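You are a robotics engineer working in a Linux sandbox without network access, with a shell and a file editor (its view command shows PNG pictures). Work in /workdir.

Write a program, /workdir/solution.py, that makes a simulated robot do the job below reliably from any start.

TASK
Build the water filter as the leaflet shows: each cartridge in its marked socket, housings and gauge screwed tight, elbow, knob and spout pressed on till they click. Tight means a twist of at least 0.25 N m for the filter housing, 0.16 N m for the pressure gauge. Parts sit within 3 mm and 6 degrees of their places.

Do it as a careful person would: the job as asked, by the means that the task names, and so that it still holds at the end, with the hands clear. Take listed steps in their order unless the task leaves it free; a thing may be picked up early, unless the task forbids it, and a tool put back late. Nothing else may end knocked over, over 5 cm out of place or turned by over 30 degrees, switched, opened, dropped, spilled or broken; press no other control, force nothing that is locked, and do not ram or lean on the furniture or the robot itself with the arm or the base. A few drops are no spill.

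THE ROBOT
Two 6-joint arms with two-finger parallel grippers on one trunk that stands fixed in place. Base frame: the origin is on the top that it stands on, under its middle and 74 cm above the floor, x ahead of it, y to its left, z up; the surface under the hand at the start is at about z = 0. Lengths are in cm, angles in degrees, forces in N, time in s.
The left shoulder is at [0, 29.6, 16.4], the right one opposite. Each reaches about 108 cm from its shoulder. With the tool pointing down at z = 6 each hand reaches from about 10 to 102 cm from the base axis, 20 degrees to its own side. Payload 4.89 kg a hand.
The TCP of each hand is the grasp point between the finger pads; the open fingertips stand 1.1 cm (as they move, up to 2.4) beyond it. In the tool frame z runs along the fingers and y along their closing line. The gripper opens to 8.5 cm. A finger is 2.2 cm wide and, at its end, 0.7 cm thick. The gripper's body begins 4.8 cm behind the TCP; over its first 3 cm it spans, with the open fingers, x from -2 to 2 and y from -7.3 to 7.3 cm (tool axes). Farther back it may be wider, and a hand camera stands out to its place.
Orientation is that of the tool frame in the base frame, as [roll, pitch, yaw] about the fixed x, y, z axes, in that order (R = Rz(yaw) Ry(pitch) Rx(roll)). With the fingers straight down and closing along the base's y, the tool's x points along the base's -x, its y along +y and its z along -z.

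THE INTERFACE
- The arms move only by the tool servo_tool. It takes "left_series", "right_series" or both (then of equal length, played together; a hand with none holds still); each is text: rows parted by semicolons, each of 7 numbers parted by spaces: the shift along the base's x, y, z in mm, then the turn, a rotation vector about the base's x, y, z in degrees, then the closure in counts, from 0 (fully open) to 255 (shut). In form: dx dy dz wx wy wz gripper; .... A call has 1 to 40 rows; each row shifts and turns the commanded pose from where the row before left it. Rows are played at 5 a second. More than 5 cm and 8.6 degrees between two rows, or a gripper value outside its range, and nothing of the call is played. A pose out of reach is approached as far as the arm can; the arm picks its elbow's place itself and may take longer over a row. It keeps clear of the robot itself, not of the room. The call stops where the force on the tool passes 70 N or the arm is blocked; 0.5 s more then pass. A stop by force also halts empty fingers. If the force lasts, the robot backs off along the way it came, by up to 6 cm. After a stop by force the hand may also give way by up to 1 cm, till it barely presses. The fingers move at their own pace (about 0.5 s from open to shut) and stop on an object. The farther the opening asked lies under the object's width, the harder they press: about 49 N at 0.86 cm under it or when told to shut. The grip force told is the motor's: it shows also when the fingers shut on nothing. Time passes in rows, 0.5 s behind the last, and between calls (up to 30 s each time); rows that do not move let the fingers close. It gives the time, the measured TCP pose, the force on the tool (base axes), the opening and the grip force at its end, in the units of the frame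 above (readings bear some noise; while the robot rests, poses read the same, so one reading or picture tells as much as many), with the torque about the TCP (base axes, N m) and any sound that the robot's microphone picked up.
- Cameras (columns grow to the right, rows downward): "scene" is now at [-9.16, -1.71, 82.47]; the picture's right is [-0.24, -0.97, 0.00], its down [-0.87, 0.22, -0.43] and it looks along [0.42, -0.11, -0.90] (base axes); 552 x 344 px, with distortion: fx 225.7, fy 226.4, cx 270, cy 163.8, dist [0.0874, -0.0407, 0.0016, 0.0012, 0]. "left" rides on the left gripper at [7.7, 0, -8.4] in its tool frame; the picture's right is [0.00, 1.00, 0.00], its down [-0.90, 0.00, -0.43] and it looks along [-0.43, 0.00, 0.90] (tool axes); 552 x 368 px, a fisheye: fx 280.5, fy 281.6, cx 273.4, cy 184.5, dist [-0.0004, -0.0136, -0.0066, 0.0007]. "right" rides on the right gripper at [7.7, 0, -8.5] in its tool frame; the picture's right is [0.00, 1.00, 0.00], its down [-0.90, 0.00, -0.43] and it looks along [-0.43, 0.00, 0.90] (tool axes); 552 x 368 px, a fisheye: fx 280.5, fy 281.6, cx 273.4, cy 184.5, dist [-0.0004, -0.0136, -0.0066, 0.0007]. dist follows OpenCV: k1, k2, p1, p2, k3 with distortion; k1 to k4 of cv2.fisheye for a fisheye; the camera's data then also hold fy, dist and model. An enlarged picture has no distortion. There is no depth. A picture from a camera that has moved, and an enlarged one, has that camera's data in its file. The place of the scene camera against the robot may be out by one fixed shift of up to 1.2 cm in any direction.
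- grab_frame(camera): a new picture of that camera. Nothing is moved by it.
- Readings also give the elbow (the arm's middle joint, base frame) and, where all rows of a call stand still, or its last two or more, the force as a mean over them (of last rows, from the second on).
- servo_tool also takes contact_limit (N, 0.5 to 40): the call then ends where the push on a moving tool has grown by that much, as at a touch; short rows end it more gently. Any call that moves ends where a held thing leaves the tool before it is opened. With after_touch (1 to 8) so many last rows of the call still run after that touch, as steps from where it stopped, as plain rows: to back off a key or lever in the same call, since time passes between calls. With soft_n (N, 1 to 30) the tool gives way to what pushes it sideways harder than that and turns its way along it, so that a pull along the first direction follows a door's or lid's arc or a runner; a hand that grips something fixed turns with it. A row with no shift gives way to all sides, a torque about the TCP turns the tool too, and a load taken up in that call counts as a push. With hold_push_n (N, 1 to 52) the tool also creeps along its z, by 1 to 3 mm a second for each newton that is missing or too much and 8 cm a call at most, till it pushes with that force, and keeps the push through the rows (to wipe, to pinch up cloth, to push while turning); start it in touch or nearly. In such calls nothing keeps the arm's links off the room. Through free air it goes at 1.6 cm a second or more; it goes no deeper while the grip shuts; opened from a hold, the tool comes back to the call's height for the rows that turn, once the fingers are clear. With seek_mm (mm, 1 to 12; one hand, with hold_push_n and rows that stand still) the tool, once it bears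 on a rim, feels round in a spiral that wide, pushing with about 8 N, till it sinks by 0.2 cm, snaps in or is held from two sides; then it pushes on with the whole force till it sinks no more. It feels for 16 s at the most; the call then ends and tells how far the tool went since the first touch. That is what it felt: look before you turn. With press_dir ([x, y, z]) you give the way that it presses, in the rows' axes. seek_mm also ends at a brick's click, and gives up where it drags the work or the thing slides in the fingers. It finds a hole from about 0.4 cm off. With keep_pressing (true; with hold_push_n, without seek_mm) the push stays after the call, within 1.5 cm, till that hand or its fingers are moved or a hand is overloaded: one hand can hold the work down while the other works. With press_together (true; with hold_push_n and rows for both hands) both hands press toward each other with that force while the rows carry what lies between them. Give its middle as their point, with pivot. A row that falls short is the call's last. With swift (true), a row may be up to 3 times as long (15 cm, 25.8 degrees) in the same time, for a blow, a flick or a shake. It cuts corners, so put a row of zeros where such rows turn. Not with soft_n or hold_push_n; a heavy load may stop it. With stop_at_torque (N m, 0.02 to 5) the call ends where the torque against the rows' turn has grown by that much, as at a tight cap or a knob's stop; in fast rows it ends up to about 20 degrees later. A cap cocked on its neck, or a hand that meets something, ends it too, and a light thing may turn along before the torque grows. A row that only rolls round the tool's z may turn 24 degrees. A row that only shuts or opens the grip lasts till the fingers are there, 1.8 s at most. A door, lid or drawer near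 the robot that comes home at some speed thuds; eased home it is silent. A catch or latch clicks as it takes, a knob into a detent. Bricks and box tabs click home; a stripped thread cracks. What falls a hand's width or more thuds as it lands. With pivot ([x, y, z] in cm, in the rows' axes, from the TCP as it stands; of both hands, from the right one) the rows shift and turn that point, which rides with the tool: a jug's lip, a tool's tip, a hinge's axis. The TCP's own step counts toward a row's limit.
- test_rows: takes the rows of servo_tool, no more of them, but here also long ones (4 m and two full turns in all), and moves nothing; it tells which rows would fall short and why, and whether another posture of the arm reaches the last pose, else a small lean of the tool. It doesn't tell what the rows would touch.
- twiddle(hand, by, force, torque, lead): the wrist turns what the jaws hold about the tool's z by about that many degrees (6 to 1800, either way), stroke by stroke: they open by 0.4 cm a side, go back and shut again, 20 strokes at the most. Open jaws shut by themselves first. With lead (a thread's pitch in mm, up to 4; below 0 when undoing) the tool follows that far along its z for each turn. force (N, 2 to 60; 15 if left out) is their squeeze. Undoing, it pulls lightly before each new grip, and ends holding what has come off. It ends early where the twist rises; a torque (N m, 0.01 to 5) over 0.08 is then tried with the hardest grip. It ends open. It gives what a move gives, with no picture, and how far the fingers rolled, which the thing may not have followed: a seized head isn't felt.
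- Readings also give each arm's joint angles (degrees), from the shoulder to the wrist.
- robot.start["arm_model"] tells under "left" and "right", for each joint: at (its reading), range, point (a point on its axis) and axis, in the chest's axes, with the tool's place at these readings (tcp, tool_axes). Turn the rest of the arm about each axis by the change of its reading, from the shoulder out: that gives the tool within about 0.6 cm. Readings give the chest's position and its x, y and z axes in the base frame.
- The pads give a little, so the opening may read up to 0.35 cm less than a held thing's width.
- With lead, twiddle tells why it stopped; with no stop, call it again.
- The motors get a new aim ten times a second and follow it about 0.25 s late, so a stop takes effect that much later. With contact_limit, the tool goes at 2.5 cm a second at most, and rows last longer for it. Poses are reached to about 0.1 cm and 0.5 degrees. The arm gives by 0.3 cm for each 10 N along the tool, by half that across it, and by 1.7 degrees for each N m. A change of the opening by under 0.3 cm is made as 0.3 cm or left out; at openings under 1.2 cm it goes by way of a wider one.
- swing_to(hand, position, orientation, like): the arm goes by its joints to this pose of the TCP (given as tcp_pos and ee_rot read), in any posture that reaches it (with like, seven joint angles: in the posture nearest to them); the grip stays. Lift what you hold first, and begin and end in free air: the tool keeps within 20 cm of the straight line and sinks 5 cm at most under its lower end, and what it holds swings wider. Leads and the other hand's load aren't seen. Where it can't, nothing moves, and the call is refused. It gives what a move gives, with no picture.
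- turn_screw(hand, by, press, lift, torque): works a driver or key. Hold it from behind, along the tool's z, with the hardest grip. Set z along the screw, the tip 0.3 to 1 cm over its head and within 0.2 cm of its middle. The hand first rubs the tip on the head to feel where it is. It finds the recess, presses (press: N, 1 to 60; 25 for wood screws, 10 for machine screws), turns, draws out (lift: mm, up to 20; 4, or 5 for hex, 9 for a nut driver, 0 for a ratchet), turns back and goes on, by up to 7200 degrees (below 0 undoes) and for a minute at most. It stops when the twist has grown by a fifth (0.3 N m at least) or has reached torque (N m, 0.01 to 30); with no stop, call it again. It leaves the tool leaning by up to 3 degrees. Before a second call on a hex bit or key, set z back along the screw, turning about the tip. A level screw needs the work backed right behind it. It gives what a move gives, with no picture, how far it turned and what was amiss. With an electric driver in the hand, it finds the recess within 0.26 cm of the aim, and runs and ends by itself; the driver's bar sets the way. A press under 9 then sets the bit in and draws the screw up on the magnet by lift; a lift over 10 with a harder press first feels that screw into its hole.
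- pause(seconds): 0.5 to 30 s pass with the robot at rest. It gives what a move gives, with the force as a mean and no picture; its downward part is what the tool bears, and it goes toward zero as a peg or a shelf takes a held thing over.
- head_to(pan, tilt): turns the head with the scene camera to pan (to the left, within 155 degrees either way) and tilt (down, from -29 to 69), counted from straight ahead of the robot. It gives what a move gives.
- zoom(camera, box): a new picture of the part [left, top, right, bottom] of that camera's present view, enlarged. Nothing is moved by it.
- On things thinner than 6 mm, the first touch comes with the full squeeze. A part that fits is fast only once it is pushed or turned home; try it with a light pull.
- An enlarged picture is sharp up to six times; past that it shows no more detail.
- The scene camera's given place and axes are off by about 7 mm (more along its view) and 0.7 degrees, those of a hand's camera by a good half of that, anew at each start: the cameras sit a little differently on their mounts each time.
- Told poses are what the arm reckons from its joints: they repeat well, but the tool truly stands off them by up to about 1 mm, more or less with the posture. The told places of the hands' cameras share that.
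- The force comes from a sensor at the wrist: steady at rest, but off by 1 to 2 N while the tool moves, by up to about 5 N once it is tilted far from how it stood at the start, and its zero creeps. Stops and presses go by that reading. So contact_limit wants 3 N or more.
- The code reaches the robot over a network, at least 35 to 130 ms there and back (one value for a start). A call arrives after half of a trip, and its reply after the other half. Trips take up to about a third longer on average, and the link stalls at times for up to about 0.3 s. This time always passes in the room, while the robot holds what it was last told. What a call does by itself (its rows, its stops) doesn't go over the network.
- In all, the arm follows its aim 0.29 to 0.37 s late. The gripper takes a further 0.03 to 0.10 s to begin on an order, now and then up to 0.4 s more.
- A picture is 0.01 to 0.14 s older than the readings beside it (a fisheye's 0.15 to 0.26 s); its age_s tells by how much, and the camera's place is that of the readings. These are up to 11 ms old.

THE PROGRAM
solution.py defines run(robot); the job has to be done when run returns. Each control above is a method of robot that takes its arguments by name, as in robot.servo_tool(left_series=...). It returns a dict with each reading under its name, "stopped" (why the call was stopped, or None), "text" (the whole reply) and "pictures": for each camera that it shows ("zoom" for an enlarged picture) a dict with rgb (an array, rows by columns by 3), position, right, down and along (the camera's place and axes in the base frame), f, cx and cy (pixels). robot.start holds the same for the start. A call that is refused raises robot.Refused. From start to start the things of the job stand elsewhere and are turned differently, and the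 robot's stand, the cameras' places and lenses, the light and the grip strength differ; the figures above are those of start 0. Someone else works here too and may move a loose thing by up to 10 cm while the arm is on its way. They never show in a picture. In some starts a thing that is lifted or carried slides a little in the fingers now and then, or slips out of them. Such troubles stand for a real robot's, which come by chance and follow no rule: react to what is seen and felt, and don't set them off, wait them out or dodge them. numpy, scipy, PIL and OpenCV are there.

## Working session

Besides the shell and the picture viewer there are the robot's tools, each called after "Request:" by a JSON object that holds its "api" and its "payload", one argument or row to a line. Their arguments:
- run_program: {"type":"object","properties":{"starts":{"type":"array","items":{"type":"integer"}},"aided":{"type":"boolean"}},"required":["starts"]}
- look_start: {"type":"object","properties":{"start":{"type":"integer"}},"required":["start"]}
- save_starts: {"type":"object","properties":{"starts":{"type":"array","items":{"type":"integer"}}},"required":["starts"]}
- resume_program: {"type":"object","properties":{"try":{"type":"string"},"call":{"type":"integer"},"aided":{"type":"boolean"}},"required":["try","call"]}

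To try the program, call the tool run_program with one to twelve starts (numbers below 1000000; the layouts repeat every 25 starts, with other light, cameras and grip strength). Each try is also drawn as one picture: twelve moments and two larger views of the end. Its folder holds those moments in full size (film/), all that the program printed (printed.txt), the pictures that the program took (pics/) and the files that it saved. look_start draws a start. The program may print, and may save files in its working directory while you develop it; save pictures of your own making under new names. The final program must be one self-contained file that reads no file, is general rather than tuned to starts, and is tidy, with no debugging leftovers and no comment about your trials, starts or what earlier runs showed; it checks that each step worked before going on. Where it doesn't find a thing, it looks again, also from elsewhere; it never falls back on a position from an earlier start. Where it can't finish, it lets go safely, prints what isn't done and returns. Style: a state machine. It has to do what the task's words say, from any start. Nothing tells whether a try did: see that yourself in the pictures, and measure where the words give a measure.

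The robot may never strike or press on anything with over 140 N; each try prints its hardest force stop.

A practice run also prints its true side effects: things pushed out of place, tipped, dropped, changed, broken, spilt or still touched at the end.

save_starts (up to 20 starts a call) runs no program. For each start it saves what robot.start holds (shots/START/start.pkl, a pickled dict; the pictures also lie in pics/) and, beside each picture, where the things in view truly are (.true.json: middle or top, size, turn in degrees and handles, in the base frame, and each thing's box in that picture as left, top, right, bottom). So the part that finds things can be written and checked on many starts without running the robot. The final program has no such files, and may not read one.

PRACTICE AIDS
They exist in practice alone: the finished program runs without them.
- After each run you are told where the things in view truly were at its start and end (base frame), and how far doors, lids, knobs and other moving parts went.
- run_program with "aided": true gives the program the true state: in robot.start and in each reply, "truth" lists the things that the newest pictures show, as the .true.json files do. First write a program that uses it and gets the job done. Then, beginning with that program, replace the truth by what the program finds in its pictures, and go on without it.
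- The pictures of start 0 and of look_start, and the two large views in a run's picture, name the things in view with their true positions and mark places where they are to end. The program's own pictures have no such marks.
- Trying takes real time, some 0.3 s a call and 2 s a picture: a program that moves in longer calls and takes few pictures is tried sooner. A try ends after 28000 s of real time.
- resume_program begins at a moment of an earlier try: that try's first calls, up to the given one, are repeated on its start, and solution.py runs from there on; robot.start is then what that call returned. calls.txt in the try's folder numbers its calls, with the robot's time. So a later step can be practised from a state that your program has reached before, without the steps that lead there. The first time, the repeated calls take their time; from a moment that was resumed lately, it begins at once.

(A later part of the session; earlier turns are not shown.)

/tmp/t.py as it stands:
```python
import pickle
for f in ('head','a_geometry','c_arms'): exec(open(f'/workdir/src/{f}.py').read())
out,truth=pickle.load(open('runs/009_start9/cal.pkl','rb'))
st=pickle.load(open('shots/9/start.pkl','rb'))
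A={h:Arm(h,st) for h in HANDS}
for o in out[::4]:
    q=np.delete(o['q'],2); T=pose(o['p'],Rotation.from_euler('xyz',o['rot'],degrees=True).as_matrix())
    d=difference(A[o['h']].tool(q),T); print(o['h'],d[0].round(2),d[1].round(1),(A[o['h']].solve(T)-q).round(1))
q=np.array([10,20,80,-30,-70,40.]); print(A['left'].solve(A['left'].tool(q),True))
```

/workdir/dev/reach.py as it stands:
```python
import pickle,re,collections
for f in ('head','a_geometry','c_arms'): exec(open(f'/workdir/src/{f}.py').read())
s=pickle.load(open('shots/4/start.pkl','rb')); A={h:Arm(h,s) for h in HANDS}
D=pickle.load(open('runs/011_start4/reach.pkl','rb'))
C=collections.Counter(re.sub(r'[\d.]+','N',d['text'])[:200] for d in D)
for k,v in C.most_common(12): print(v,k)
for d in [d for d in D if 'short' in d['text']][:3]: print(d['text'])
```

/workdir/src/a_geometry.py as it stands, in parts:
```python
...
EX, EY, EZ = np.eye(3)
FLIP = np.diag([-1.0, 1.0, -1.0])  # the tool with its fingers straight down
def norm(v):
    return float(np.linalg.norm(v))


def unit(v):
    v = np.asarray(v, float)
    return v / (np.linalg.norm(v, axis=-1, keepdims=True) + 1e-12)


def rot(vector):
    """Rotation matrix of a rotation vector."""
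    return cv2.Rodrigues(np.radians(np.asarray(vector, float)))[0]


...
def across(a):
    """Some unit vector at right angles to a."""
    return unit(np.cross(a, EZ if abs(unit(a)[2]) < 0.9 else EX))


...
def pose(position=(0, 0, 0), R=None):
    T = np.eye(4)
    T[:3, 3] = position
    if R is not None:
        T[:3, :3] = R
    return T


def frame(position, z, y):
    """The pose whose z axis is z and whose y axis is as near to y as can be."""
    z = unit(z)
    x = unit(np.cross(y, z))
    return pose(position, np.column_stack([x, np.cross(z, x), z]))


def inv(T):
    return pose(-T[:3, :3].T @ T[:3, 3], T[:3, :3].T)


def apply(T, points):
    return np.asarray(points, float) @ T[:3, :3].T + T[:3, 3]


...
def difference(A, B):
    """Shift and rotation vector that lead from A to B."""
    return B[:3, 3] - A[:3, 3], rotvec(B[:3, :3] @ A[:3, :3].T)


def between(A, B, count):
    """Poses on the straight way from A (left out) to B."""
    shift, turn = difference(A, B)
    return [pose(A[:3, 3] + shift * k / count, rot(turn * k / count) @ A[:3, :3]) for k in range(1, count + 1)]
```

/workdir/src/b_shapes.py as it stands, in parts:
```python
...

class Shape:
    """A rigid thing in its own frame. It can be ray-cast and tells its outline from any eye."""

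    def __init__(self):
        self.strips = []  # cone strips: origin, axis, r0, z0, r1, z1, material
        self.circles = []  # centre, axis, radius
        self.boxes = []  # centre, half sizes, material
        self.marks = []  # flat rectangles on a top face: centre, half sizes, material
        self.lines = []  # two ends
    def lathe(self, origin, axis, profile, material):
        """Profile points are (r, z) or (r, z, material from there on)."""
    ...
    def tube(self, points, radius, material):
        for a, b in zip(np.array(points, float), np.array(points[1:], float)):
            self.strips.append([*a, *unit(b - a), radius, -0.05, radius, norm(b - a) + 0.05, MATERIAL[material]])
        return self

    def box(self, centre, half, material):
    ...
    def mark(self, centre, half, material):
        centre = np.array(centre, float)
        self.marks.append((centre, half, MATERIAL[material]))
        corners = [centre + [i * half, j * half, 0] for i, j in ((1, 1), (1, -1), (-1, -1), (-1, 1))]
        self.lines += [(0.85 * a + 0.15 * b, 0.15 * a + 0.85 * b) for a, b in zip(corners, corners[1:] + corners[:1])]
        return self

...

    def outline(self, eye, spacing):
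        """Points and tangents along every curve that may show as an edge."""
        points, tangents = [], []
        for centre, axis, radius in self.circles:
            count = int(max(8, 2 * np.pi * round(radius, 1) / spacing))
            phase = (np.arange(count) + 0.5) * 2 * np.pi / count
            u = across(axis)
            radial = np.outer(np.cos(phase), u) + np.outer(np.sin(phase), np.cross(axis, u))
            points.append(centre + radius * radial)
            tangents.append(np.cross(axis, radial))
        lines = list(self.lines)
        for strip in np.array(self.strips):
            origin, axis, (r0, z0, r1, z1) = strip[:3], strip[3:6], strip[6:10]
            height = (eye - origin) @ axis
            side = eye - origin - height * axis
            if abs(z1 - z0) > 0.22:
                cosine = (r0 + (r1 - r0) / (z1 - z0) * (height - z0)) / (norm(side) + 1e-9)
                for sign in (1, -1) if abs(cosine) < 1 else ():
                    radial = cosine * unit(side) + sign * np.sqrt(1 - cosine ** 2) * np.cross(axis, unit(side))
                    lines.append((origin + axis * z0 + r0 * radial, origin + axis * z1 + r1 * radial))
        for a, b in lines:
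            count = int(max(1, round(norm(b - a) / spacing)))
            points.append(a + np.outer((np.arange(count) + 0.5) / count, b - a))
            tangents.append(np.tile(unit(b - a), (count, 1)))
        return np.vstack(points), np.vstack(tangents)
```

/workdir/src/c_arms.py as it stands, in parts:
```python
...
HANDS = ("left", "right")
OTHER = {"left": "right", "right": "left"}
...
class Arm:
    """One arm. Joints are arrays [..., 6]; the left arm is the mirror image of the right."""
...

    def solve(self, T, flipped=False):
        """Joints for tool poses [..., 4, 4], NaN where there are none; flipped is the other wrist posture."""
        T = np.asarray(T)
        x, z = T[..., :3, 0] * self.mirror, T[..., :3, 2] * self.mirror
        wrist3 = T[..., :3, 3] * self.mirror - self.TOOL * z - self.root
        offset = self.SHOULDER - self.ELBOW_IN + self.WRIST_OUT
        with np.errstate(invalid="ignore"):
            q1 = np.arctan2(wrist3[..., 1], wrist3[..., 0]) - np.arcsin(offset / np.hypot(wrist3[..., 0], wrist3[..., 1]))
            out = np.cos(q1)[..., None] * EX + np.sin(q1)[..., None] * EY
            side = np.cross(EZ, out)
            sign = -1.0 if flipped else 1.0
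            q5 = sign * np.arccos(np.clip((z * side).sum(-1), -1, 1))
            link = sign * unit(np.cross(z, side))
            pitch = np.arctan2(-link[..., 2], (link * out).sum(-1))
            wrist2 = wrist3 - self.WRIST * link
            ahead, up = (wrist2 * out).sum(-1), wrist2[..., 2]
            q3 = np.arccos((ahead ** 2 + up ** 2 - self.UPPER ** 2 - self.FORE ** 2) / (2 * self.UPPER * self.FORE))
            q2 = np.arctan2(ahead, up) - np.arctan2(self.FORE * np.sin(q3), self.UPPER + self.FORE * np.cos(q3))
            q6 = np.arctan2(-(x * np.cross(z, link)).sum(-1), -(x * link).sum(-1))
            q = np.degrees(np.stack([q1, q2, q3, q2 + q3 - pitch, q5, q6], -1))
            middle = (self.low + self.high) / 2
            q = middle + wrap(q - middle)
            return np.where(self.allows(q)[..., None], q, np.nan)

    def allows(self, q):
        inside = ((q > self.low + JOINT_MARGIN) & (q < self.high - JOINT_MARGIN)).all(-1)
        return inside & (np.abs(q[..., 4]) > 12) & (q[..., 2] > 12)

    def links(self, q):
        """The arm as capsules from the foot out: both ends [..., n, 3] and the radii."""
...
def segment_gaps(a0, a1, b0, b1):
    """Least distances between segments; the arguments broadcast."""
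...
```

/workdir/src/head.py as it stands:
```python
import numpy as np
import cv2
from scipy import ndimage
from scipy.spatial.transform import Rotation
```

```bash
cd /workdir; cat >> dev/reach.py <<'E'
POLE=(np.array([[0,0,1],[-10,0,11],[0.9,0,11],[-9,0,83]],float),np.array([[0,0,7],[6,0,11],[-12.2,0,76.4],[-9,0,83.1]],float),np.array([5.5,3.2,2.2,8]))
def gaps(h,q,o):
    a,b,r=A[h].links(q); c,d,s=A[OTHER[h]].links(o); out={}
    G=segment_gaps(a[:,None],b[:,None],a[None],b[None])-r[:,None]-r[None]
    M=np.zeros_like(G,bool); M[5:,:3]=1; M[6:,3]=1; M[9:,4:6]=1; M[10:,6]=1; G=np.where(M,G,99)
    for n,G in (('self',G),('pole',segment_gaps(a[:,None],b[:,None],POLE[0][None],POLE[1][None])-r[:,None]-POLE[2][None]),('other',segment_gaps(a[:,None],b[:,None],c[None],d[None])-r[:,None]-s[None])):
        i=np.unravel_index(G.argmin(),G.shape); out[(n,int(i[0]),int(i[1]))]=G.min()
    k=min(out,key=out.get); return k,out[k]
B=collections.defaultdict(list); OK=collections.defaultdict(list)
for d in D:
    m=re.search(r'\(row (\d+): ([^;]*)',d['text'])
    if m:
        n=int(m[1])-1; k,g=gaps(d['h'],d['Q'][n],d['other']); k0,g0=gaps(d['h'],d['Q'][n-1],d['other'])
        B[(m[2][-18:],k)].append((round(g,1),round(g0,1)))
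    else:
        k,g=min((gaps(d['h'],q,d['other']) for q in d['Q'][::3]),key=lambda x:x[1]); OK[k].append(round(g,1))
for k in sorted(B): print(k,' '.join('%.1f/%.1f'%x for x in sorted(B[k])))
print()
for k in sorted(OK): print(k,' '.join('%.1f'%x for x in sorted(OK[k])[:8]))
E
python3 dev/reach.py | tail -n +16
```

```text
('meet the other arm', ('other', 8, 4)) 0.4/2.1
('meet the other arm', ('other', 10, 7)) -0.9/-0.1 -0.8/-0.2
('meet the other arm', ('other', 10, 8)) -0.8/-0.1
('meet the other arm', ('other', 10, 10)) -4.8/-4.3
('meet the other arm', ('other', 11, 3)) 1.2/3.5
('meet the other arm', ('other', 11, 9)) -4.6/-5.8 -4.5/-4.8 -2.7/-1.8
('meet the other arm', ('other', 11, 10)) -4.4/-4.2
('meet the other arm', ('other', 12, 7)) -2.2/-1.3
('meet the other arm', ('other', 12, 8)) -1.0/0.1 -0.4/0.5
('meet the other arm', ('other', 12, 9)) -1.9/-1.8
('meet the other arm', ('other', 12, 10)) -3.2/-4.0
('meet the other arm', ('other', 13, 7)) -2.2/-0.5 -1.8/-0.4 -1.7/-0.3 -1.4/-0.6 -0.1/0.2
('meet the other arm', ('other', 13, 8)) -1.7/-0.4 -1.3/-0.5
('meet the other arm', ('other', 13, 9)) -5.2/-5.2 -4.3/-4.0 -2.8/-3.3 -1.6/-0.6
('meet the other arm', ('other', 13, 10)) -4.3/-3.4 -4.2/-4.0 -3.3/-3.9
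("t the robot's body", ('pole', 4, 2)) -1.9/-1.2 0.4/1.0 1.1/1.6
("t the robot's body", ('pole', 7, 2)) -3.9/-2.2 -3.4/-2.0 -3.0/-1.4 -2.9/-1.4 -2.4/-1.5
("t the robot's body", ('pole', 8, 0)) -0.3/-0.4
("t the robot's body", ('pole', 8, 2)) -4.6/-1.9
("t the robot's body", ('pole', 9, 1)) -3.8/-3.2
("t the robot's body", ('pole', 10, 1)) -4.3/-3.7 -3.3/-2.8
("t the robot's body", ('pole', 10, 2)) -4.2/-2.7 -3.2/-2.1 -3.0/-1.9
("t the robot's body", ('pole', 11, 1)) -4.9/-4.1 -2.4/-1.6 -1.8/-1.3
("t the robot's body", ('pole', 12, 0)) -2.5/-1.4
("t the robot's body", ('pole', 12, 1)) -4.3/-4.2 -4.0/-3.7 -3.7/-4.0 -3.4/-3.6
("t the robot's body", ('pole', 13, 0)) -3.4/-2.4 -2.8/-2.4 -2.1/-1.7
("t the robot's body", ('pole', 13, 1)) -4.7/-4.9 -3.9/-3.9 -3.8/-3.7 -3.6/-3.4 -3.3/-2.8 -3.2/-3.0 -1.6/-1.8
("t the robot's body", ('self', 6, 1)) 2.9/3.7 3.0/3.8 3.2/4.0 3.4/4.0 3.5/3.3
("t the robot's body", ('self', 7, 3)) 3.3/4.1
("t the robot's body", ('self', 10, 2)) 0.6/1.3 1.1/1.7 1.1/2.0 1.4/2.0 1.4/2.1 1.4/2.1 1.5/2.2 1.5/2.3 1.6/2.4 1.7/2.5 1.8/2.0 1.8/2.1 2.0/2.6
("t the robot's body", ('self', 11, 2)) 1.6/1.9 2.0/2.2 2.1/2.7 2.2/2.8
("t the robot's body", ('self', 11, 5)) 0.5/1.0 2.2/2.3
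("t the robot's body", ('self', 11, 6)) 2.5/2.7
("t the robot's body", ('self', 12, 2)) 1.1/1.5 1.2/1.9 1.6/2.4 1.8/2.3 1.8/2.5 2.2/3.0 2.3/2.8 2.3/3.0 2.4/3.0 2.4/3.1 2.7/3.2 2.8/3.5 2.9/3.3
("t the robot's body", ('self', 13, 1)) 1.7/2.6
("t the robot's body", ('self', 13, 2)) 0.1/0.7 0.5/1.1 0.8/1.7 1.0/1.5 1.0/1.6 1.0/1.9 1.0/2.1 1.1/1.7 1.2/2.1 1.4/1.9 1.5/2.3 1.6/2.2 1.6/2.4 1.7/2.5 1.8/3.0 1.9/3.0
("t the robot's body", ('self', 13, 3)) 0.9/1.6
("t the robot's body", ('self', 13, 5)) -1.3/0.0

('other', 7, 4) 6.9
('other', 10, 7) 8.0
('other', 10, 10) -3.9 -3.6 -2.9
('other', 11, 10) -4.1 -3.0 -0.3
('other', 12, 8) 2.2
('other', 12, 10) -4.3 -0.6
('other', 12, 12) -0.3
('other', 13, 7) 2.0 2.8 4.3 5.1
('other', 13, 8) 1.1 3.7
('other', 13, 9) -4.2 -1.4 -0.5 0.2 0.7
('other', 13, 10) -2.9 -2.7 -2.4 -1.5 0.7 3.5 3.6 3.9
('other', 13, 11) -3.5 1.2 7.9
('other', 13, 12) -3.6 -3.5 -3.5 -3.0 -2.9 -2.9 -2.8 -2.8
('other', 13, 13) -3.6 -3.5 -3.5 -3.4 -3.4 -3.4 -3.4 -3.4
('pole', 4, 2) 2.3 3.8 4.0 6.2
('pole', 7, 2) -1.9 -1.8 -1.3 -0.7 0.2 1.7 4.5 6.9
('pole', 8, 2) 5.9
('pole', 10, 1) -3.0 -2.1 -1.6 -0.4 -0.3 2.5 2.7 2.8
('pole', 10, 2) -1.6 -0.3 0.6 1.7 4.7
('pole', 11, 1) -1.6 -1.1 2.5 5.7
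('pole', 12, 1) -1.7 -0.8 0.1 1.4 1.4 5.6
('pole', 12, 2) 7.2
('pole', 13, 0) 1.7
('pole', 13, 1) -4.1 -1.2 -0.4 0.5 2.8 3.1 3.8 5.8
('self', 6, 1) 4.1 4.7 4.8 7.1
('self', 7, 3) 6.0 6.4
('self', 9, 5) 6.7
('self', 10, 2) 2.0 2.0 2.3 2.3 3.5 4.4 5.1 6.9
('self', 10, 5) 0.8 1.1 6.8
('self', 10, 6) 2.2 4.3 4.4 4.6 4.6 5.4 6.0 6.5
('self', 11, 2) 2.7 2.8 2.9 7.1
('self', 11, 3) 3.2
('self', 11, 5) 6.6
('self', 11, 6) 1.7
('self', 12, 2) 2.3 2.5 5.0 5.6 6.7 6.8 7.6
('self', 13, 0) 4.9
('self', 13, 1) 3.4
('self', 13, 2) 1.5 1.8 3.0 4.7 5.3 5.6 6.6 6.7
('self', 13, 3) 0.3
```

```bash
cd /workdir
ls /tmp/*.pkl; timeout 300 python3 dev/mparts2.py elbow spout housing 2>&1 | tail; python3 - <<'E'
import json,glob,collections
for n in ('elbow','spout','housing','gauge','knob','strainer','cartridge'):
    c=collections.Counter()
    for s in range(25):
        seen={}
        for f in glob.glob(f'/workdir/shots/{s}/pics/*.true.json'):
            for t in json.load(open(f))['things']:
                if n in t['name']: seen[tuple(t['centre'])]=t
        for t in seen.values(): c[(t['tilt'],t['centre'][2])]+=1
    print(n,dict(c))
E
```

```text
/tmp/D.pkl
/tmp/b.pkl
/tmp/b2.pkl
elbow -55.0 z axis [-0.82 -0.57  0.  ] x axis [-0.57  0.82  0.  ] yaw of x 125.00000000000001
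{'b': 0.45, 'b2': 1.0, 'r': 1.0, 'z1': 0.22, 'z2': 0.38, 'z3': 2.7, 'rt': 0.7, 'h': 3.0, 'za': 2.11, 'ra': 0.75, 'la': 2.3, 'rc': 0.52, 'lc': 2.62} centre [ 40.86 -42.79   0.95] [40.8, -42.7, 0.9] xz -0.113 0.003
spout 91.0 z axis [ 1.    0.02 -0.07] x axis [-0.02  1.    0.  ] yaw of x 91.0
{'r': 0.89, 'z1': 3.1, 'z2': 3.53, 't': 0.33, 'R': 2.25, 'zc': 7.14, 'zn': 6.1, 'ze': 5.57, 'rn': 0.46} centre [ 38.18 -37.6    0.66] [38.2, -37.6, 0.7] xz -0.052 -0.076
housing 171.0 z axis [-0.99  0.16  0.  ] x axis [0.16 0.99 0.  ] yaw of x 80.99999999999999
{'ri': 2.93, 'z1': 1.41, 'r': 2.93, 'rb': 2.91, 'z2': 8.2, 'rc': 2.86, 'z3': 9.95, 'rt': 1.71, 'h': 10.7} centre [ 56.22 -33.21   3.  ] [56.1, -33.2, 2.9] xz -0.175 -0.009
elbow {(90, 0.9): 22, (90, 1.9): 2}
spout {(94, 0.7): 21, (85, 1.2): 1, (90, 1.5): 2, (87, 1.3): 1}
housing {(90, 2.9): 72, (0, 5.4): 1, (90, 2.8): 1}
gauge {(0, 1.5): 24, (0, 2.5): 1}
knob {(0, 1.4): 23, (0, 2.4): 1}
strainer {(0, 1.3): 20, (0, 2.3): 1}
cartridge {(0, 5.0): 75}
```

```bash
cd /workdir; python3 - <<'E'
import cv2,numpy as np,pickle
ims=[]
for s in range(25):
    p=pickle.load(open(f'shots/{s}/start.pkl','rb'))['pictures']['scene']['rgb'][...,::-1]
    im=cv2.resize(p,(386,240),interpolation=cv2.INTER_AREA); cv2.putText(im,str(s),(3,15),0,.5,(0,255,255),1); ims.append(im)
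cv2.imwrite('/tmp/m.png',np.vstack([np.hstack(ims[i:i+5]) for i in range(0,25,5)]))
E
```

```text
(no output)
```

View /tmp/m.png

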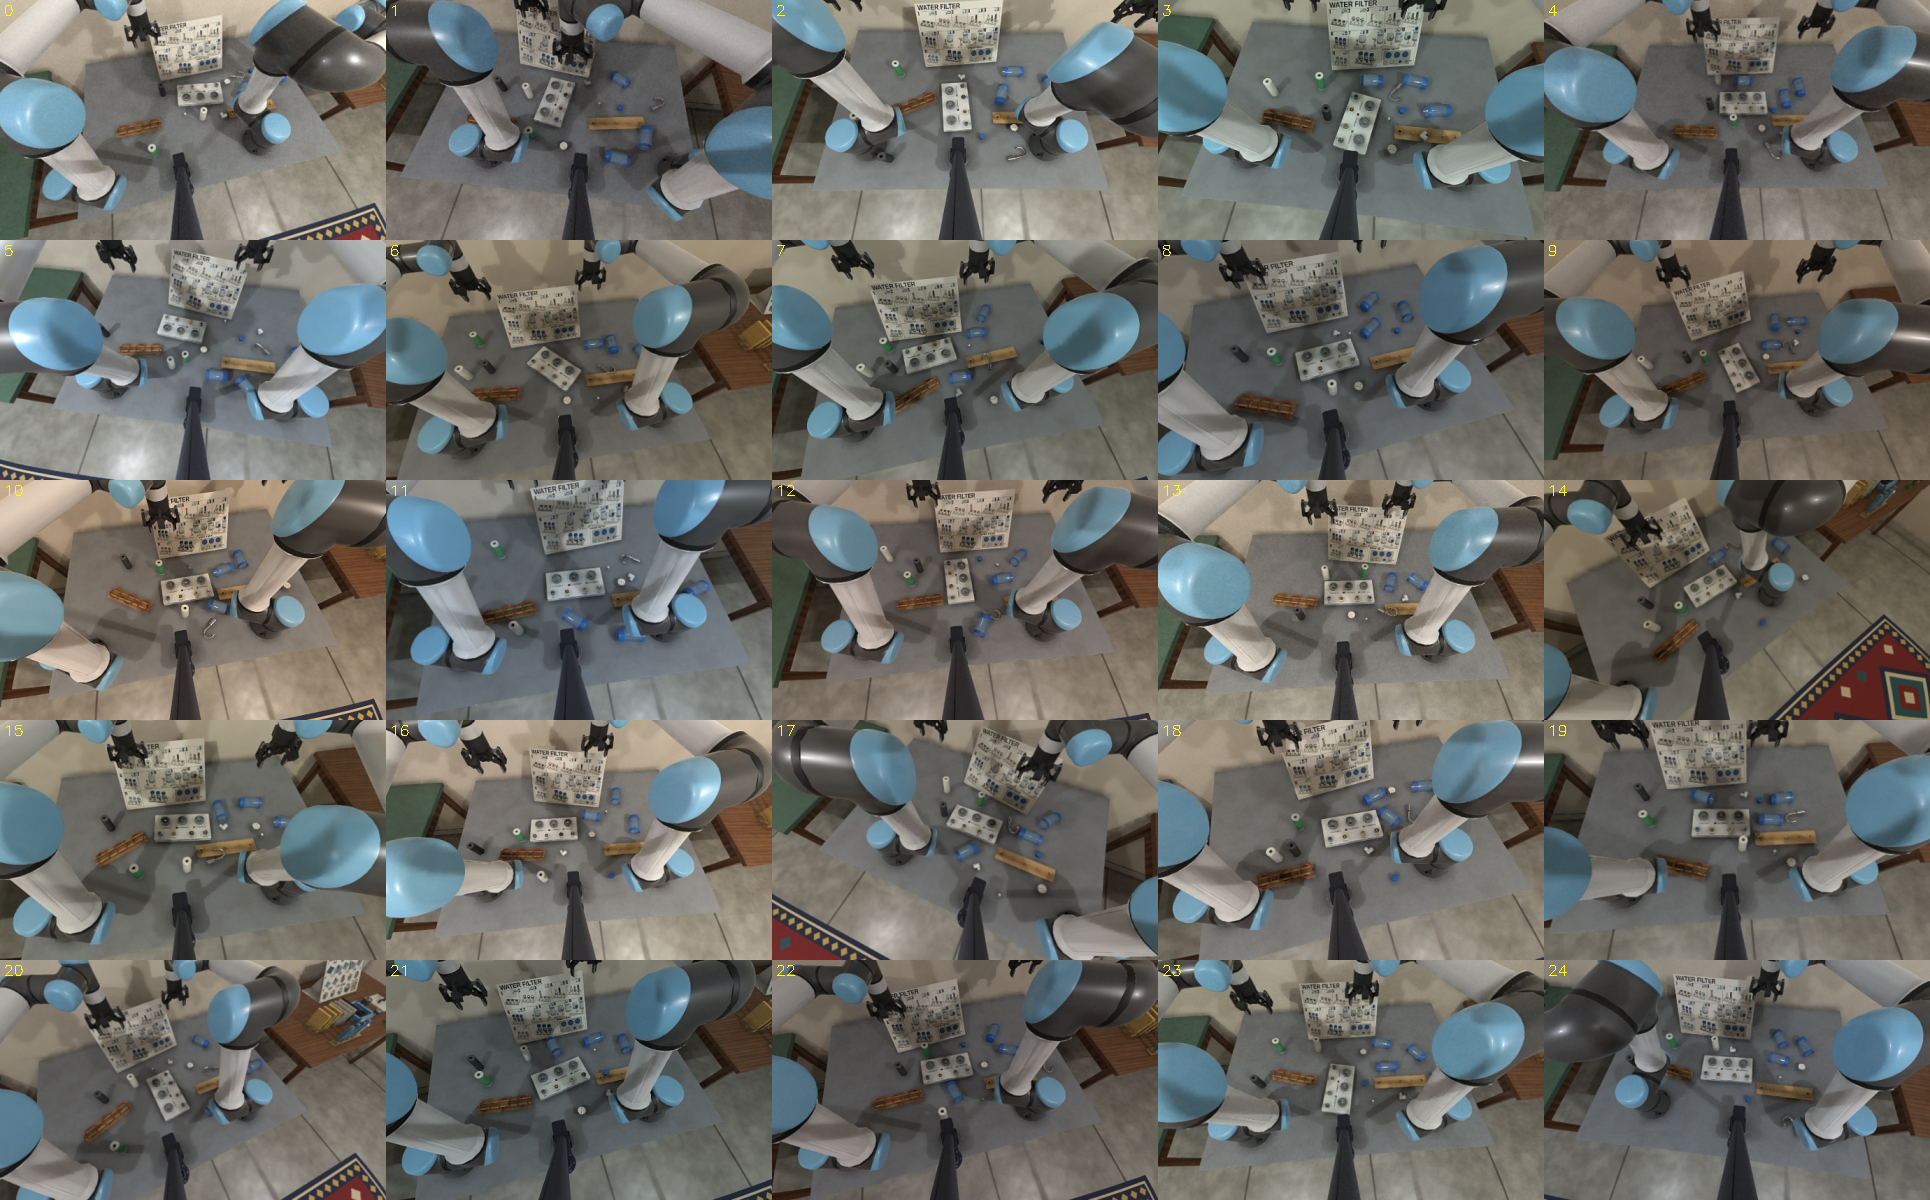

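```bash
cd /workdir; python3 - <<'E'
s=open('src/b_shapes.py').read()
s=s.replace('''    def outline(self, eye, spacing):''','''    def finish(self):
        """Works out what stays the same once all pieces are added."""
        self.strips = np.array(self.strips).reshape(-1, 11)
        skin = [c + h * np.array(np.meshgrid(*[np.linspace(-1, 1, int(k) + 2) for k in h])).reshape(3, -1).T
                for c, h, _ in self.boxes]
        for strip in self.strips:
            origin, axis, (r0, z0, r1, z1) = strip[:3], strip[3:6], strip[6:10]
            for share in np.linspace(0, 1, int(abs(z1 - z0)) + 2):
                skin.append(ring(origin + axis * (z0 + share * (z1 - z0)), axis, r0 + share * (r1 - r0), 0.9)[0])
        skin = np.vstack(skin)
        self.skin = skin[np.unique(np.round(skin / 0.6), axis=0, return_index=True)[1]]
        self.centre = (skin.min(0) + skin.max(0)) / 2
        self.reach = np.linalg.norm(skin - self.centre, axis=1).max()
        return self

    def distance(self, points):
        """How far points lie outside the shape, taken as solid."""
        beyond = [np.abs(points - centre) - half for centre, half, _ in self.boxes]
        S = self.strips[np.abs(self.strips[:, 9] - self.strips[:, 7]) > 0.05]
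        local = points[:, None] - S[:, :3]
        z = (local * S[:, 3:6]).sum(-1)
        r = np.sqrt(np.maximum((local ** 2).sum(-1) - z ** 2, 0)) - np.maximum(S[:, 6], S[:, 8])
        z = np.abs(z - (S[:, 7] + S[:, 9]) / 2) - np.abs(S[:, 9] - S[:, 7]) / 2
        beyond = np.concatenate([np.stack([r, z, 0 * z - 99], -1)] + [b[:, None] for b in beyond], 1)
        return (np.linalg.norm(np.maximum(beyond, 0), axis=-1) + np.minimum(beyond.max(-1), 0)).min(1)

    def outline(self, eye, spacing):''')
s=s.replace('''        points, tangents = [], []
        for centre, axis, radius in self.circles:
            count = int(max(8, 2 * np.pi * round(radius, 1) / spacing))
            phase = (np.arange(count) + 0.5) * 2 * np.pi / count
            u = across(axis)
            radial = np.outer(np.cos(phase), u) + np.outer(np.sin(phase), np.cross(axis, u))
            points.append(centre + radius * radial)
            tangents.append(np.cross(axis, radial))
''','''        rings = [ring(centre, axis, radius, spacing) for centre, axis, radius in self.circles]
        points, tangents = [r[0] for r in rings], [r[1] for r in rings]
''')
s=s.replace('''class Shape:''','''def ring(centre, axis, radius, spacing):
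    """Points and tangents round a circle."""
    count = int(max(8, 2 * np.pi * round(radius, 1) / spacing))
    phase = (np.arange(count)[:, None] + 0.5) * 2 * np.pi / count
    u = across(axis)
    v = np.cross(axis, u)
    return centre + radius * (np.cos(phase) * u + np.sin(phase) * v), np.cos(phase) * v - np.sin(phase) * u


class Shape:''')
open('src/b_shapes.py','w').write(s)
s=open('src/c_arms.py').read()
s=s.replace('''        return inside & (np.abs(q[..., 4]) > 12) & (q[..., 2] > 12)''','''        a = np.radians(q)
        ahead = (self.UPPER * np.sin(a[..., 1]) + self.FORE * np.sin(a[..., 1] + a[..., 2])
                 + self.WRIST * np.cos(a[..., 1] + a[..., 2] - a[..., 3]))
        return inside & (q[..., 4] > 15) & (q[..., 4] < 165) & (q[..., 2] > 15) & (ahead > 12)''')
s=s.replace('''    def solve(self, T, flipped=False):
        """Joints for tool poses [..., 4, 4], NaN where there are none; flipped is the other wrist posture."""''','''    def solve(self, T):
        """Joints for tool poses [..., 4, 4] with the elbow up, NaN where there are none."""''')
s=s.replace('''            sign = -1.0 if flipped else 1.0
            q5 = sign * np.arccos''','''            q5 = np.arccos''').replace("link = sign * unit(np.cross(z, side))","link = unit(np.cross(z, side))")
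s+='''

def fingertip(gap):
    """How far the fingertips stand beyond the TCP."""
    return min(2.42, np.sqrt(32.66 - (gap / 2 - 0.5) ** 2) - 3.22)


@functools.lru_cache(maxsize=None)
def hand_balls(gap):
    """The gripper at an opening as balls (x, y, z, radius) in the tool frame."""
    tip, half = fingertip(gap), gap / 2
    knuckle = np.array([half + 2.55, tip - 5.1])
    driver = np.array([np.interp(gap, [0, 3.5, 8.5], [5.6, 6.2, 6.3]), np.interp(gap, [0, 3.5, 8.5], [-6.4, -7.3, -8.9])])
    pad = [(0, 0), (0.7, 0)] + [(y, z) for z in (0.6, 1.2, 2.0, 2.8, 3.7) for y in (0, 1.35)]
    finger = [(x, half + y, tip - z, 0) for x in (-1.1, -0.4, 0.4, 1.1) for y, z in pad]
    for a, b, width in (([half + 0.9, tip - 3.9], knuckle, 0.75), (knuckle, driver, 0.75),
                        ([half + 0.8, tip - 4.1], [1.3, -7.9], 1.35)):
        finger += [(x, y, z, 0.7) for y, z in np.linspace(a, b, 5) for x in (-width, 0, width)]
    finger = np.array(finger)
    body = [(x, y, -6.1, 1.3) for x in (-0.7, 0.7) for y in (-1.5, 0, 1.5)]
    body += [(0, y, z, 2.4) for y in (-2.5, 0, 2.5) for z in (-8.0, -10)]
    body += [(0, 0, z, 4.0) for z in (-12.5, -14.5, -16.5)]
    body += [(x, 0, z, 2.0) for x in (-4.2, 4.8, 7.3, 8.7) for z in (-9.6, -11)]
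    return np.vstack([finger, finger * [1, -1, 1, 1], body])
'''
open('src/c_arms.py','w').write(s)
open('src/head.py','w').write('''import functools

import cv2
import numpy as np
from scipy import ndimage
from scipy.spatial.distance import cdist
from scipy.spatial.transform import Rotation
''')
E
cat > src/b_z_parts.py <<'E'


# ----------------------------------------------------------------------------
# The kit: every part has its origin at its foot, z along its axis, x to its side arm
# ----------------------------------------------------------------------------
PLATE = 2.9
COLLARS = [(-8.4, 2.8), (0.0, 2.8), (8.4, 2.8)]
PORT_IN, PORT_BAR, PORT_TAP, PORT_OUT = (-10.8, -4.4), (-4.2, -4.4), (4.2, -4.4), (10.8, -4.4)


def turned_part(profile, material):
    return Shape().lathe([0, 0, 0], EZ, profile, material)


def base_shape():
    shape = Shape().box([0, 0, PLATE / 2], [13.47, 6.97, PLATE / 2], "white")
    shape.mark([-2.87, -1.0, PLATE], 0.53, "black").mark([5.55, -1.0, PLATE], 0.53, "green")
    for collar in COLLARS:
        shape.lathe([*collar, 0], EZ, [(2.34, PLATE), (2.34, 4.38), (2.26, 4.5), (2.05, 4.5), (2.05, 3.0),
                                       (0.5, 3.0), (0.5, 4.1), (0.4, 4.2), (0, 4.2)], "grey")
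    shape.lathe([*PORT_IN, 0], EZ, [(1.1, PLATE), (1.1, 4.5), (0.82, 4.5), (0.66, 4.3, "hole"), (0.66, 3), (0, 3)], "grey")
    shape.lathe([*PORT_BAR, 0], EZ, [(0.5, 3.5), (0.5, 4.55), (0.4, 4.65), (0, 4.65)], "brass")
    shape.lathe([*PORT_TAP, 0], EZ, [(1.3, PLATE), (1.3, 3.7), (1.1, 3.9), (0.4, 3.9, "brass"), (0.4, 5), (0, 5)], "chrome")
    return shape.lathe([*PORT_OUT, 0], EZ, [(1.2, PLATE), (1.2, 3.7), (1, 3.9), (0.5, 3.9), (0.5, 5.3), (0, 5.3)], "chrome")


def cartridge_shape(body, caps):
    return turned_part([(0, 2, "hole"), (0.62, 2), (0.62, 0.15, caps), (0.78, 0), (1.8, 0), (1.8, 0.7), (1.75, 0.7, body),
                        (1.75, 9.3, caps), (1.8, 9.3), (1.8, 10), (0.78, 10), (0.62, 9.85, "hole"), (0.62, 8), (0, 8)], caps)


def elbow_shape():
    shape = turned_part([(0, 1.2), (0.62, 1.2), (0.62, 0), (1.0, 0), (1.0, 0.22, "blue"), (1.0, 0.38, "white"),
                         (1.0, 2.7), (0.7, 3.0), (0, 3.0)], "white")
    return shape.lathe([0, 0, 2.1], EX, [(0.75, 0.6), (0.75, 2.3), (0.52, 2.3, "blue"), (0.52, 2.62), (0, 2.62)], "white")


def spout_shape():
    shape = turned_part([(0, 0), (0.9, 0), (0.9, 3.1), (0.43, 3.5)], "chrome")
    bend = [(2.25 - 2.25 * np.cos(a), 0, 7.2 + 2.25 * np.sin(a)) for a in np.radians(np.arange(0, 181, 22.5))]
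    shape.tube([(0, 0, 3.5), *bend, (4.5, 0, 6.1)], 0.43, "chrome")
    return shape.lathe([4.5, 0, 0], EZ, [(0, 5.6), (0.5, 5.6), (0.5, 6.1), (0.43, 6.1)], "chrome")


SHAPES = {kind: shape.finish() for kind, shape in {
    "base": base_shape(),
    "gasket": turned_part([(2.45, 0), (2.95, 0), (2.95, 0.5), (2.45, 0.5), (2.45, 0)], "red"),
    "sediment": cartridge_shape("white", "white"),
    "carbon": cartridge_shape("black", "slate"),
    "mineral": cartridge_shape("green", "white"),
    "housing": turned_part([(0, 9.9), (2.45, 9.9), (2.45, 8.2, "clear"), (2.45, 1.4, "blue"), (2.45, 0), (2.95, 0),
                            (2.95, 1.4), (2.75, 1.4, "clear"), (2.75, 8.2, "blue"), (2.87, 8.2), (2.87, 9.95),
                            (2.0, 10.7), (0, 10.7)], "blue"),
    "strainer": turned_part([(0, 0), (0.6, 0), (0.6, 0.25, "grey"), (0.6, 2.3, "white"), (0.6, 2.6), (0, 2.6)], "white"),
    "elbow": elbow_shape(),
    "gauge": turned_part([(0, 0), (0.88, 0), (0.88, 0.92, "chrome"), (1.9, 0.92), (1.9, 2.87), (1.75, 3.0, "white"),
                          (0, 3.0)], "brass"),
    "knob": turned_part([(0, 0), (1.18, 0), (1.18, 1.5), (1.4, 1.5), (1.4, 2.5), (1.1, 2.8), (0, 2.8)], "blue"),
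    "spout": spout_shape(),
    "rest": Shape().box([0, 0, 0.75], [12.0, 3.4, 0.75], "wood"),
    "board": Shape().box([0, 0, 0.5], [14.0, 3.2, 0.5], "wood"),
    "leaflet": Shape().box([0, 9.65, 13.25], [21.0, 9.65, 13.25], "white"),
}.items()}


class Thing:
    """Something on the table or in a hand, at pose T."""

    def __init__(self, kind, T):
        self.kind, self.T, self.shape = kind, T, SHAPES[kind]

    @property
    def centre(self):
        return apply(self.T, self.shape.centre)

    def distance(self, points):
        return self.shape.distance(apply(inv(self.T), points))
E
cat > src/d_motion.py <<'E'


# ----------------------------------------------------------------------------
# Moving: the controls in terms of poses, and paths that keep clear of everything
# ----------------------------------------------------------------------------
OPEN = 8.5
TRAVEL_FLOOR = 9.5  # nothing of a travelling hand or its load comes within TRAVEL_ROOM of this height
TRAVEL_ROOM = 2.0
PARKED = np.array([-85.0, -5.0, 90.0, 85.0, 90.0, 0.0])
POLE = (np.array([[0, 0, 1], [-10, 0, 11], [0.9, 0, 11], [-9, 0, 83]], float),
        np.array([[0, 0, 7], [6, 0, 11], [-12.2, 0, 76.4], [-9, 0, 84]], float), np.array([5.5, 3.2, 2.2, 9.0]))
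SELF_PAIRS = np.array([(i, j) for j, first in enumerate((5, 5, 5, 6, 9, 9, 10)) for i in range(first, 14)]).T


class Setback(Exception):
    """A step didn't come out as it should."""


class Rig:
    """The robot with its latest readings, what it holds and what stands round it."""

    def __init__(self, robot):
        self.robot = robot
        self.readings = dict(robot.start)
        self.arms = {hand: Arm(hand, robot.start) for hand in HANDS}
        self.closure = {hand: 0 for hand in HANDS}
        self.load = {hand: None for hand in HANDS}  # the thing held and its pose in the tool frame
        self.things = []
        self.random = np.random.default_rng(1)

    # --- readings ---
    def note(self, reply):
        self.readings.update(reply)
        return reply

    def tool(self, hand):
        turn = Rotation.from_euler("xyz", self.readings[hand + "_ee_rot"], degrees=True)
        return pose(self.readings[hand + "_tcp_pos"], turn.as_matrix())

    def joints(self, hand):
        return np.delete(np.array(self.readings[hand + "_joint angles"], float), 2)

    def gap(self, hand):
        return self.readings[hand + "_finger_gap"]

    def force(self, hand):
        return np.array(self.readings[hand + "_force"], float)

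    def torque(self, hand):
        return np.array(self.readings[hand + "_ft_torque"], float)

    # --- plain moves ---
    def rows(self, hand, poses):
        steps = [difference(A, B) for A, B in zip([self.tool(hand), *poses], poses)]
        text = ";".join(" ".join(f"{v:.3f}" for v in (*shift * 10, *turn)) + f" {self.closure[hand]}" for shift, turn in steps)
        return {hand + "_series": text}

    def play(self, hand, poses, **options):
        """Runs through the poses. Gives the last reply."""
        for first in range(0, len(poses), 40):
            reply = self.note(self.robot.servo_tool(**self.rows(hand, poses[first:first + 40]), **options))
            if self.load[hand]:
                thing, grip = self.load[hand]
                thing.T = self.tool(hand) @ grip
            if reply["stopped"] or "out of reach" in reply["text"]:
                break
        return reply

    def line(self, hand, goal, step=2.0, **options):
        """Moves straight to a pose, by so many cm a row."""
        shift, turn = difference(self.tool(hand), goal)
        count = int(max(norm(shift) / step, norm(turn) / 8)) + 1
        return self.play(hand, between(self.tool(hand), goal, count), **options)

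    def stand(self, hand, count=1, **options):
        return self.play(hand, [self.tool(hand)] * count, **options)

    def jaws(self, hand, gap):
        self.closure[hand] = int(np.clip(round(255 * (1 - gap / OPEN)), 0, 255))
        return self.stand(hand)

    # --- room to move ---
    def balls(self, gap, load):
        balls = hand_balls(round(gap, 1))
        if load:
            skin = apply(load[1], load[0].shape.skin)
            balls = np.vstack([balls, np.column_stack([skin, np.full(len(skin), 0.1)])])
        return balls

    def room_for(self, points, radii, skip=(), floor=0.0):
        """The least gap between sets of balls [m, n, 3] and the things or the table."""
        gaps = points[..., 2] - floor - radii
        radii = np.broadcast_to(radii, gaps.shape)
        held = [load[0] for load in self.load.values() if load]
        for thing in self.things:
            if thing not in skip and thing not in held:
                near = np.linalg.norm(points - thing.centre, axis=-1) - radii < thing.shape.reach + 3
                if near.any():
                    gaps[near] = np.minimum(gaps[near], thing.distance(points[near]) - radii[near])
        return gaps.min(-1)

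    def arm_is_clear(self, hand, Q, other):
        """Whether the arm's links keep off the robot, the table and the things at joints Q [m, 6]."""
        arm = self.arms[hand]
        a, b, r = arm.links(Q)
        i, j = SELF_PAIRS
        clear = arm.allows(Q) & (segment_gaps(a[:, i], b[:, i], a[:, j], b[:, j]) - r[i] - r[j] > 3.7).all(1)
        clear &= (segment_gaps(a[:, 3:, None], b[:, 3:, None], POLE[0], POLE[1]) - r[3:, None] - POLE[2] > 2).all((1, 2))
        if other is not None:
            c, d, _ = self.arms[OTHER[hand]].links(other)
            needed = np.full((14, 14), 3.0)
            needed[9:, 9:] = 0.0
            needed[10:, 10:] = -99
            gaps = segment_gaps(a[:, :, None], b[:, :, None], c[..., None, :, :], d[..., None, :, :]) - r[:, None] - r
            clear &= (gaps > needed).all((1, 2))
        shares = np.linspace(0, 1, 7)[:, None, None, None]
        points = (a[:, 3:9] + shares * (b - a)[:, 3:9]).transpose(1, 0, 2, 3).reshape(len(Q), -1, 3)
        clear &= self.room_for(points, np.tile(r[3:9], 7)) > 2
        return clear & (np.abs(b[..., 1]).max(1) < 105) & (b[..., 0].max(1) < 72) & (b[..., 0].min(1) > -35)

    def room(self, hand, Q, gap=None, load="held", skip=(), floor=0.0, other="present"):
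        """How far the hand with its load stays off everything at joints Q [m, 6]; -inf where the arm can't be.

        The other arm counts as it stands, unless other is None: then it will make way."""
        Q = np.atleast_2d(Q)
        load = self.load[hand] if load == "held" else load
        room = np.full(len(Q), -np.inf)
        good = np.flatnonzero(np.isfinite(Q).all(1))
        if len(good):
            good = good[self.arm_is_clear(hand, Q[good], self.joints(OTHER[hand]) if other else None)]
        if len(good):
            balls = self.balls(self.gap(hand) if gap is None else gap, load)
            T = self.arms[hand].tool(Q[good])
            points = balls[:, :3] @ T[:, :3, :3].transpose(0, 2, 1) + T[:, None, :3, 3]
            room[good] = self.room_for(points, balls[:, 3], (*skip, load and load[0]), floor)
            if other:
                theirs = self.balls(self.gap(OTHER[hand]), None if self.holds(OTHER[hand], skip) else self.load[OTHER[hand]])
                spots = apply(self.tool(OTHER[hand]), theirs[:, :3])
                for k, mine in zip(good, points):
                    if norm(mine.mean(0) - spots.mean(0)) < 32:
                        room[k] = min(room[k], (cdist(mine, spots) - balls[:, 3:] - theirs[:, 3]).min())
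        return room

    def holds(self, hand, things):
        return bool(self.load[hand]) and self.load[hand][0] in things

    # --- free paths ---
    def joint_path(self, hand, goal):
        """Corners of a clear path in joint space from the present joints, or None."""
        start = self.joints(hand)
        ends = np.array([start, goal])
        needed = min(TRAVEL_ROOM, self.room(hand, ends).clip(0.4).min() - 0.2)
        floor = TRAVEL_FLOOR
        while floor > 0 and (self.room(hand, ends, floor=floor) < np.minimum(needed, self.room(hand, ends))).any():
            floor -= 1.0

        def free(a, b):
            """The share of the way from a to b that is clear."""
            shares = np.linspace(0, 1, int(np.abs((b - a) * [1, 1, 0.8, 0.5, 0.4, 0.25]).max() / 1.5) + 2)[1:]
            Q = a + shares[:, None] * (b - a)
            bad = (self.room(hand, Q, floor=max(floor, 0)) < needed) & (np.abs(Q - start).max(1) > 2.5)
            return 1.0 if not bad.any() else max(0.0, shares[bad.argmax()] - 2 * shares[0])

        def branch(tree, k):
            return [] if k is None else branch(tree, tree[k][1]) + [tree[k][0]]

        def grow(tree, toward, most):
            k = int(np.argmin([norm((q - toward) * [1, 1, 0.8, 0.5, 0.4, 0.25]) for q, _ in tree]))
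            q = tree[k][0]
            toward = q + (toward - q) * min(1.0, most / (np.abs(toward - q).max() + 1e-9))
            share = free(q, toward)
            if share > 0.1:
                tree.append((q + share * (toward - q), k))
            return share

        if free(start, goal) == 1:
            return [start, goal]
        trees = [(start, None)], [(goal, None)]
        for attempt in range(300):
            mine, theirs = trees[::1 if attempt % 2 else -1]
            share = self.random.random()
            aim = start + share * (goal - start) + self.random.normal(size=6) * (12 + attempt / 5) - [0, 12, 15, 27, 0, 0]
            if grow(mine, aim, 40) > 0.1 and grow(theirs, mine[-1][0], 999) == 1:
                path = branch(trees[0], len(trees[0]) - 1) + branch(trees[1], len(trees[1]) - 1)[::-1][1:]
                short = [path[0]]
                while len(path) > 1:
                    path = path[next(k for k in range(len(path) - 1, 0, -1) if k == 1 or free(path[0], path[k]) == 1):]
                    short.append(path[0])
                return short
        return None

    def path_poses(self, hand, corners):
        """Rows along a joint path, gentle at each corner."""
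        poses = []
        for a, b in zip(corners, corners[1:]):
            T = self.arms[hand].tool(np.linspace(a, b, 61))
            steps = [max(norm(shift) / 4.2, norm(turn) / 7.5) for shift, turn in map(difference, T, T[1:])]
            length = np.concatenate([[0], np.cumsum(np.maximum(steps, np.abs(b - a).max() / 600))])
            count = int(length[-1]) + 1
            marks = np.append(np.linspace(0, length[-1], 2 * count + 1)[1::2], length[-1])
            poses += list(self.arms[hand].tool(a + np.interp(marks, length, np.linspace(0, 1, 61))[:, None] * (b - a)))
        return poses

    def travel(self, hand, goal):
        """Takes the hand to a pose, or the arm to six joint angles, by a clear path."""
        target = goal if goal.ndim == 2 else self.arms[hand].tool(goal)
        joints = self.arms[hand].solve(target)
        if not self.room(hand, joints, other=None)[0] > 0:
            raise Setback(f"the {hand} hand has no room where it is to go")
        for attempt in range(4):
            if np.abs(joints - self.joints(hand)).max() < 0.5:
                return
            corners = self.joint_path(hand, joints) if self.room(hand, joints)[0] > 0 else None
            if corners is None and not self.load[OTHER[hand]] and np.abs(self.joints(OTHER[hand]) - PARKED).max() > 2:
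                self.travel(OTHER[hand], PARKED)
                continue
            if corners is None:
                break
            reply = self.play(hand, self.path_poses(hand, corners)[:-1] + [target])
            if reply["stopped"]:
                raise Setback(f"the {hand} hand was stopped on its way: {reply['stopped']}")
            if norm(difference(self.tool(hand), target)[0]) < 0.5:
                return
        raise Setback(f"the {hand} arm finds no way")
E
cat >> dev/build.sh <<'E'
#!/bin/bash
# build.sh out extra...
cd /workdir; out=$1; shift
cat src/head.py src/[a-g]_*.py "$@" > $out
E
chmod +x dev/build.sh; ls src
cat > dev/t1.py <<'E'
import pickle,time
class R: start=pickle.load(open('shots/4/start.pkl','rb'))
rig=Rig(R)
for k,s in SHAPES.items(): print(k,len(s.skin),s.centre.round(2),round(s.reach,1))
print(len(hand_balls(8.5)),[round(fingertip(g),2) for g in (0,1,2,3.5,5.7,7,8.5)])
rig.things=[Thing('leaflet',pose([58,-5,0],rot([0,0,-90]))),Thing('base',pose([35,-6,0]))]
for h in HANDS:
    print(rig.arms[h].tool(PARKED)[:3,3], rig.room(h,PARKED), rig.room(h,rig.joints(h)))
for p in ([3,-24,14],[3,-63,14],[30,30,14]):
  for h in HANDS:
    Q=rig.arms[h].solve(np.array([pose(p,rot([0,0,y])@FLIP) for y in range(0,360,30)])); r=rig.room(h,Q,other=None); print(p,h,r.round(0))
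    if r.max()>0:
        t=time.time(); P=rig.joint_path(h,Q[r.argmax()]); print(P and len(P),time.time()-t, P and len(rig.path_poses(h,P)))
E
dev/build.sh /tmp/t.py dev/t1.py && python3 /tmp/t.py
```

```text
a_geometry.py
b_shapes.py
b_z_parts.py
c_arms.py
d_motion.py
head.py
base 776 [0.   0.   2.65] 15.4
gasket 72 [0.   0.   0.25] 3.0
sediment 174 [0. 0. 5.] 5.3
carbon 174 [0. 0. 5.] 5.3
mineral 174 [0. 0. 5.] 5.3
housing 431 [0.   0.   5.35] 6.1
strainer 18 [ 0.  -0.   1.3] 1.4
elbow 72 [ 0.85 -0.    1.5 ] 2.4
gauge 53 [ 0.   -0.03  1.5 ] 2.4
knob 55 [ 0.   -0.04  1.4 ] 1.9
spout 115 [ 2.07 -0.    4.92] 5.7
rest 140 [0.   0.   0.75] 12.5
board 160 [0.  0.  0.5] 14.4
leaflet 3795 [ 0.    9.65 13.25] 26.6
209 [2.42, 2.42, 2.42, np.float64(2.36), np.float64(1.99), np.float64(1.64), np.float64(1.09)]
[23.28443542 86.00866821 37.95477978] [36.8622979] [2.30432618]
[ 23.31803542 -86.00386821  37.95477978] [36.8622979] [25.61292652]
[3, -24, 14] left [13. 13. 13. 13. 13. 13. 13. 13. 13. 13. 13. 13.]
None 1.7033462524414062 None
[3, -24, 14] right [-inf -inf -inf -inf -inf -inf -inf -inf -inf -inf -inf -inf]
[3, -63, 14] left [-inf -inf -inf -inf -inf -inf -inf -inf -inf -inf -inf -inf]
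[3, -63, 14] right [ 13.  13.  13.  13. -inf -inf  13. -inf -inf  13. -inf -inf]
2 0.014183282852172852 20
[30, 30, 14] left [ 13.  13.  13.  13.  13.  13. -inf  13.  13.  13.  13.  13.]
2 0.00965571403503418 10
[30, 30, 14] right [ 13.  13.  13.  13.  13.  13.  13.  13. -inf  13.  13.  13.]
5 0.4642179012298584 28
```

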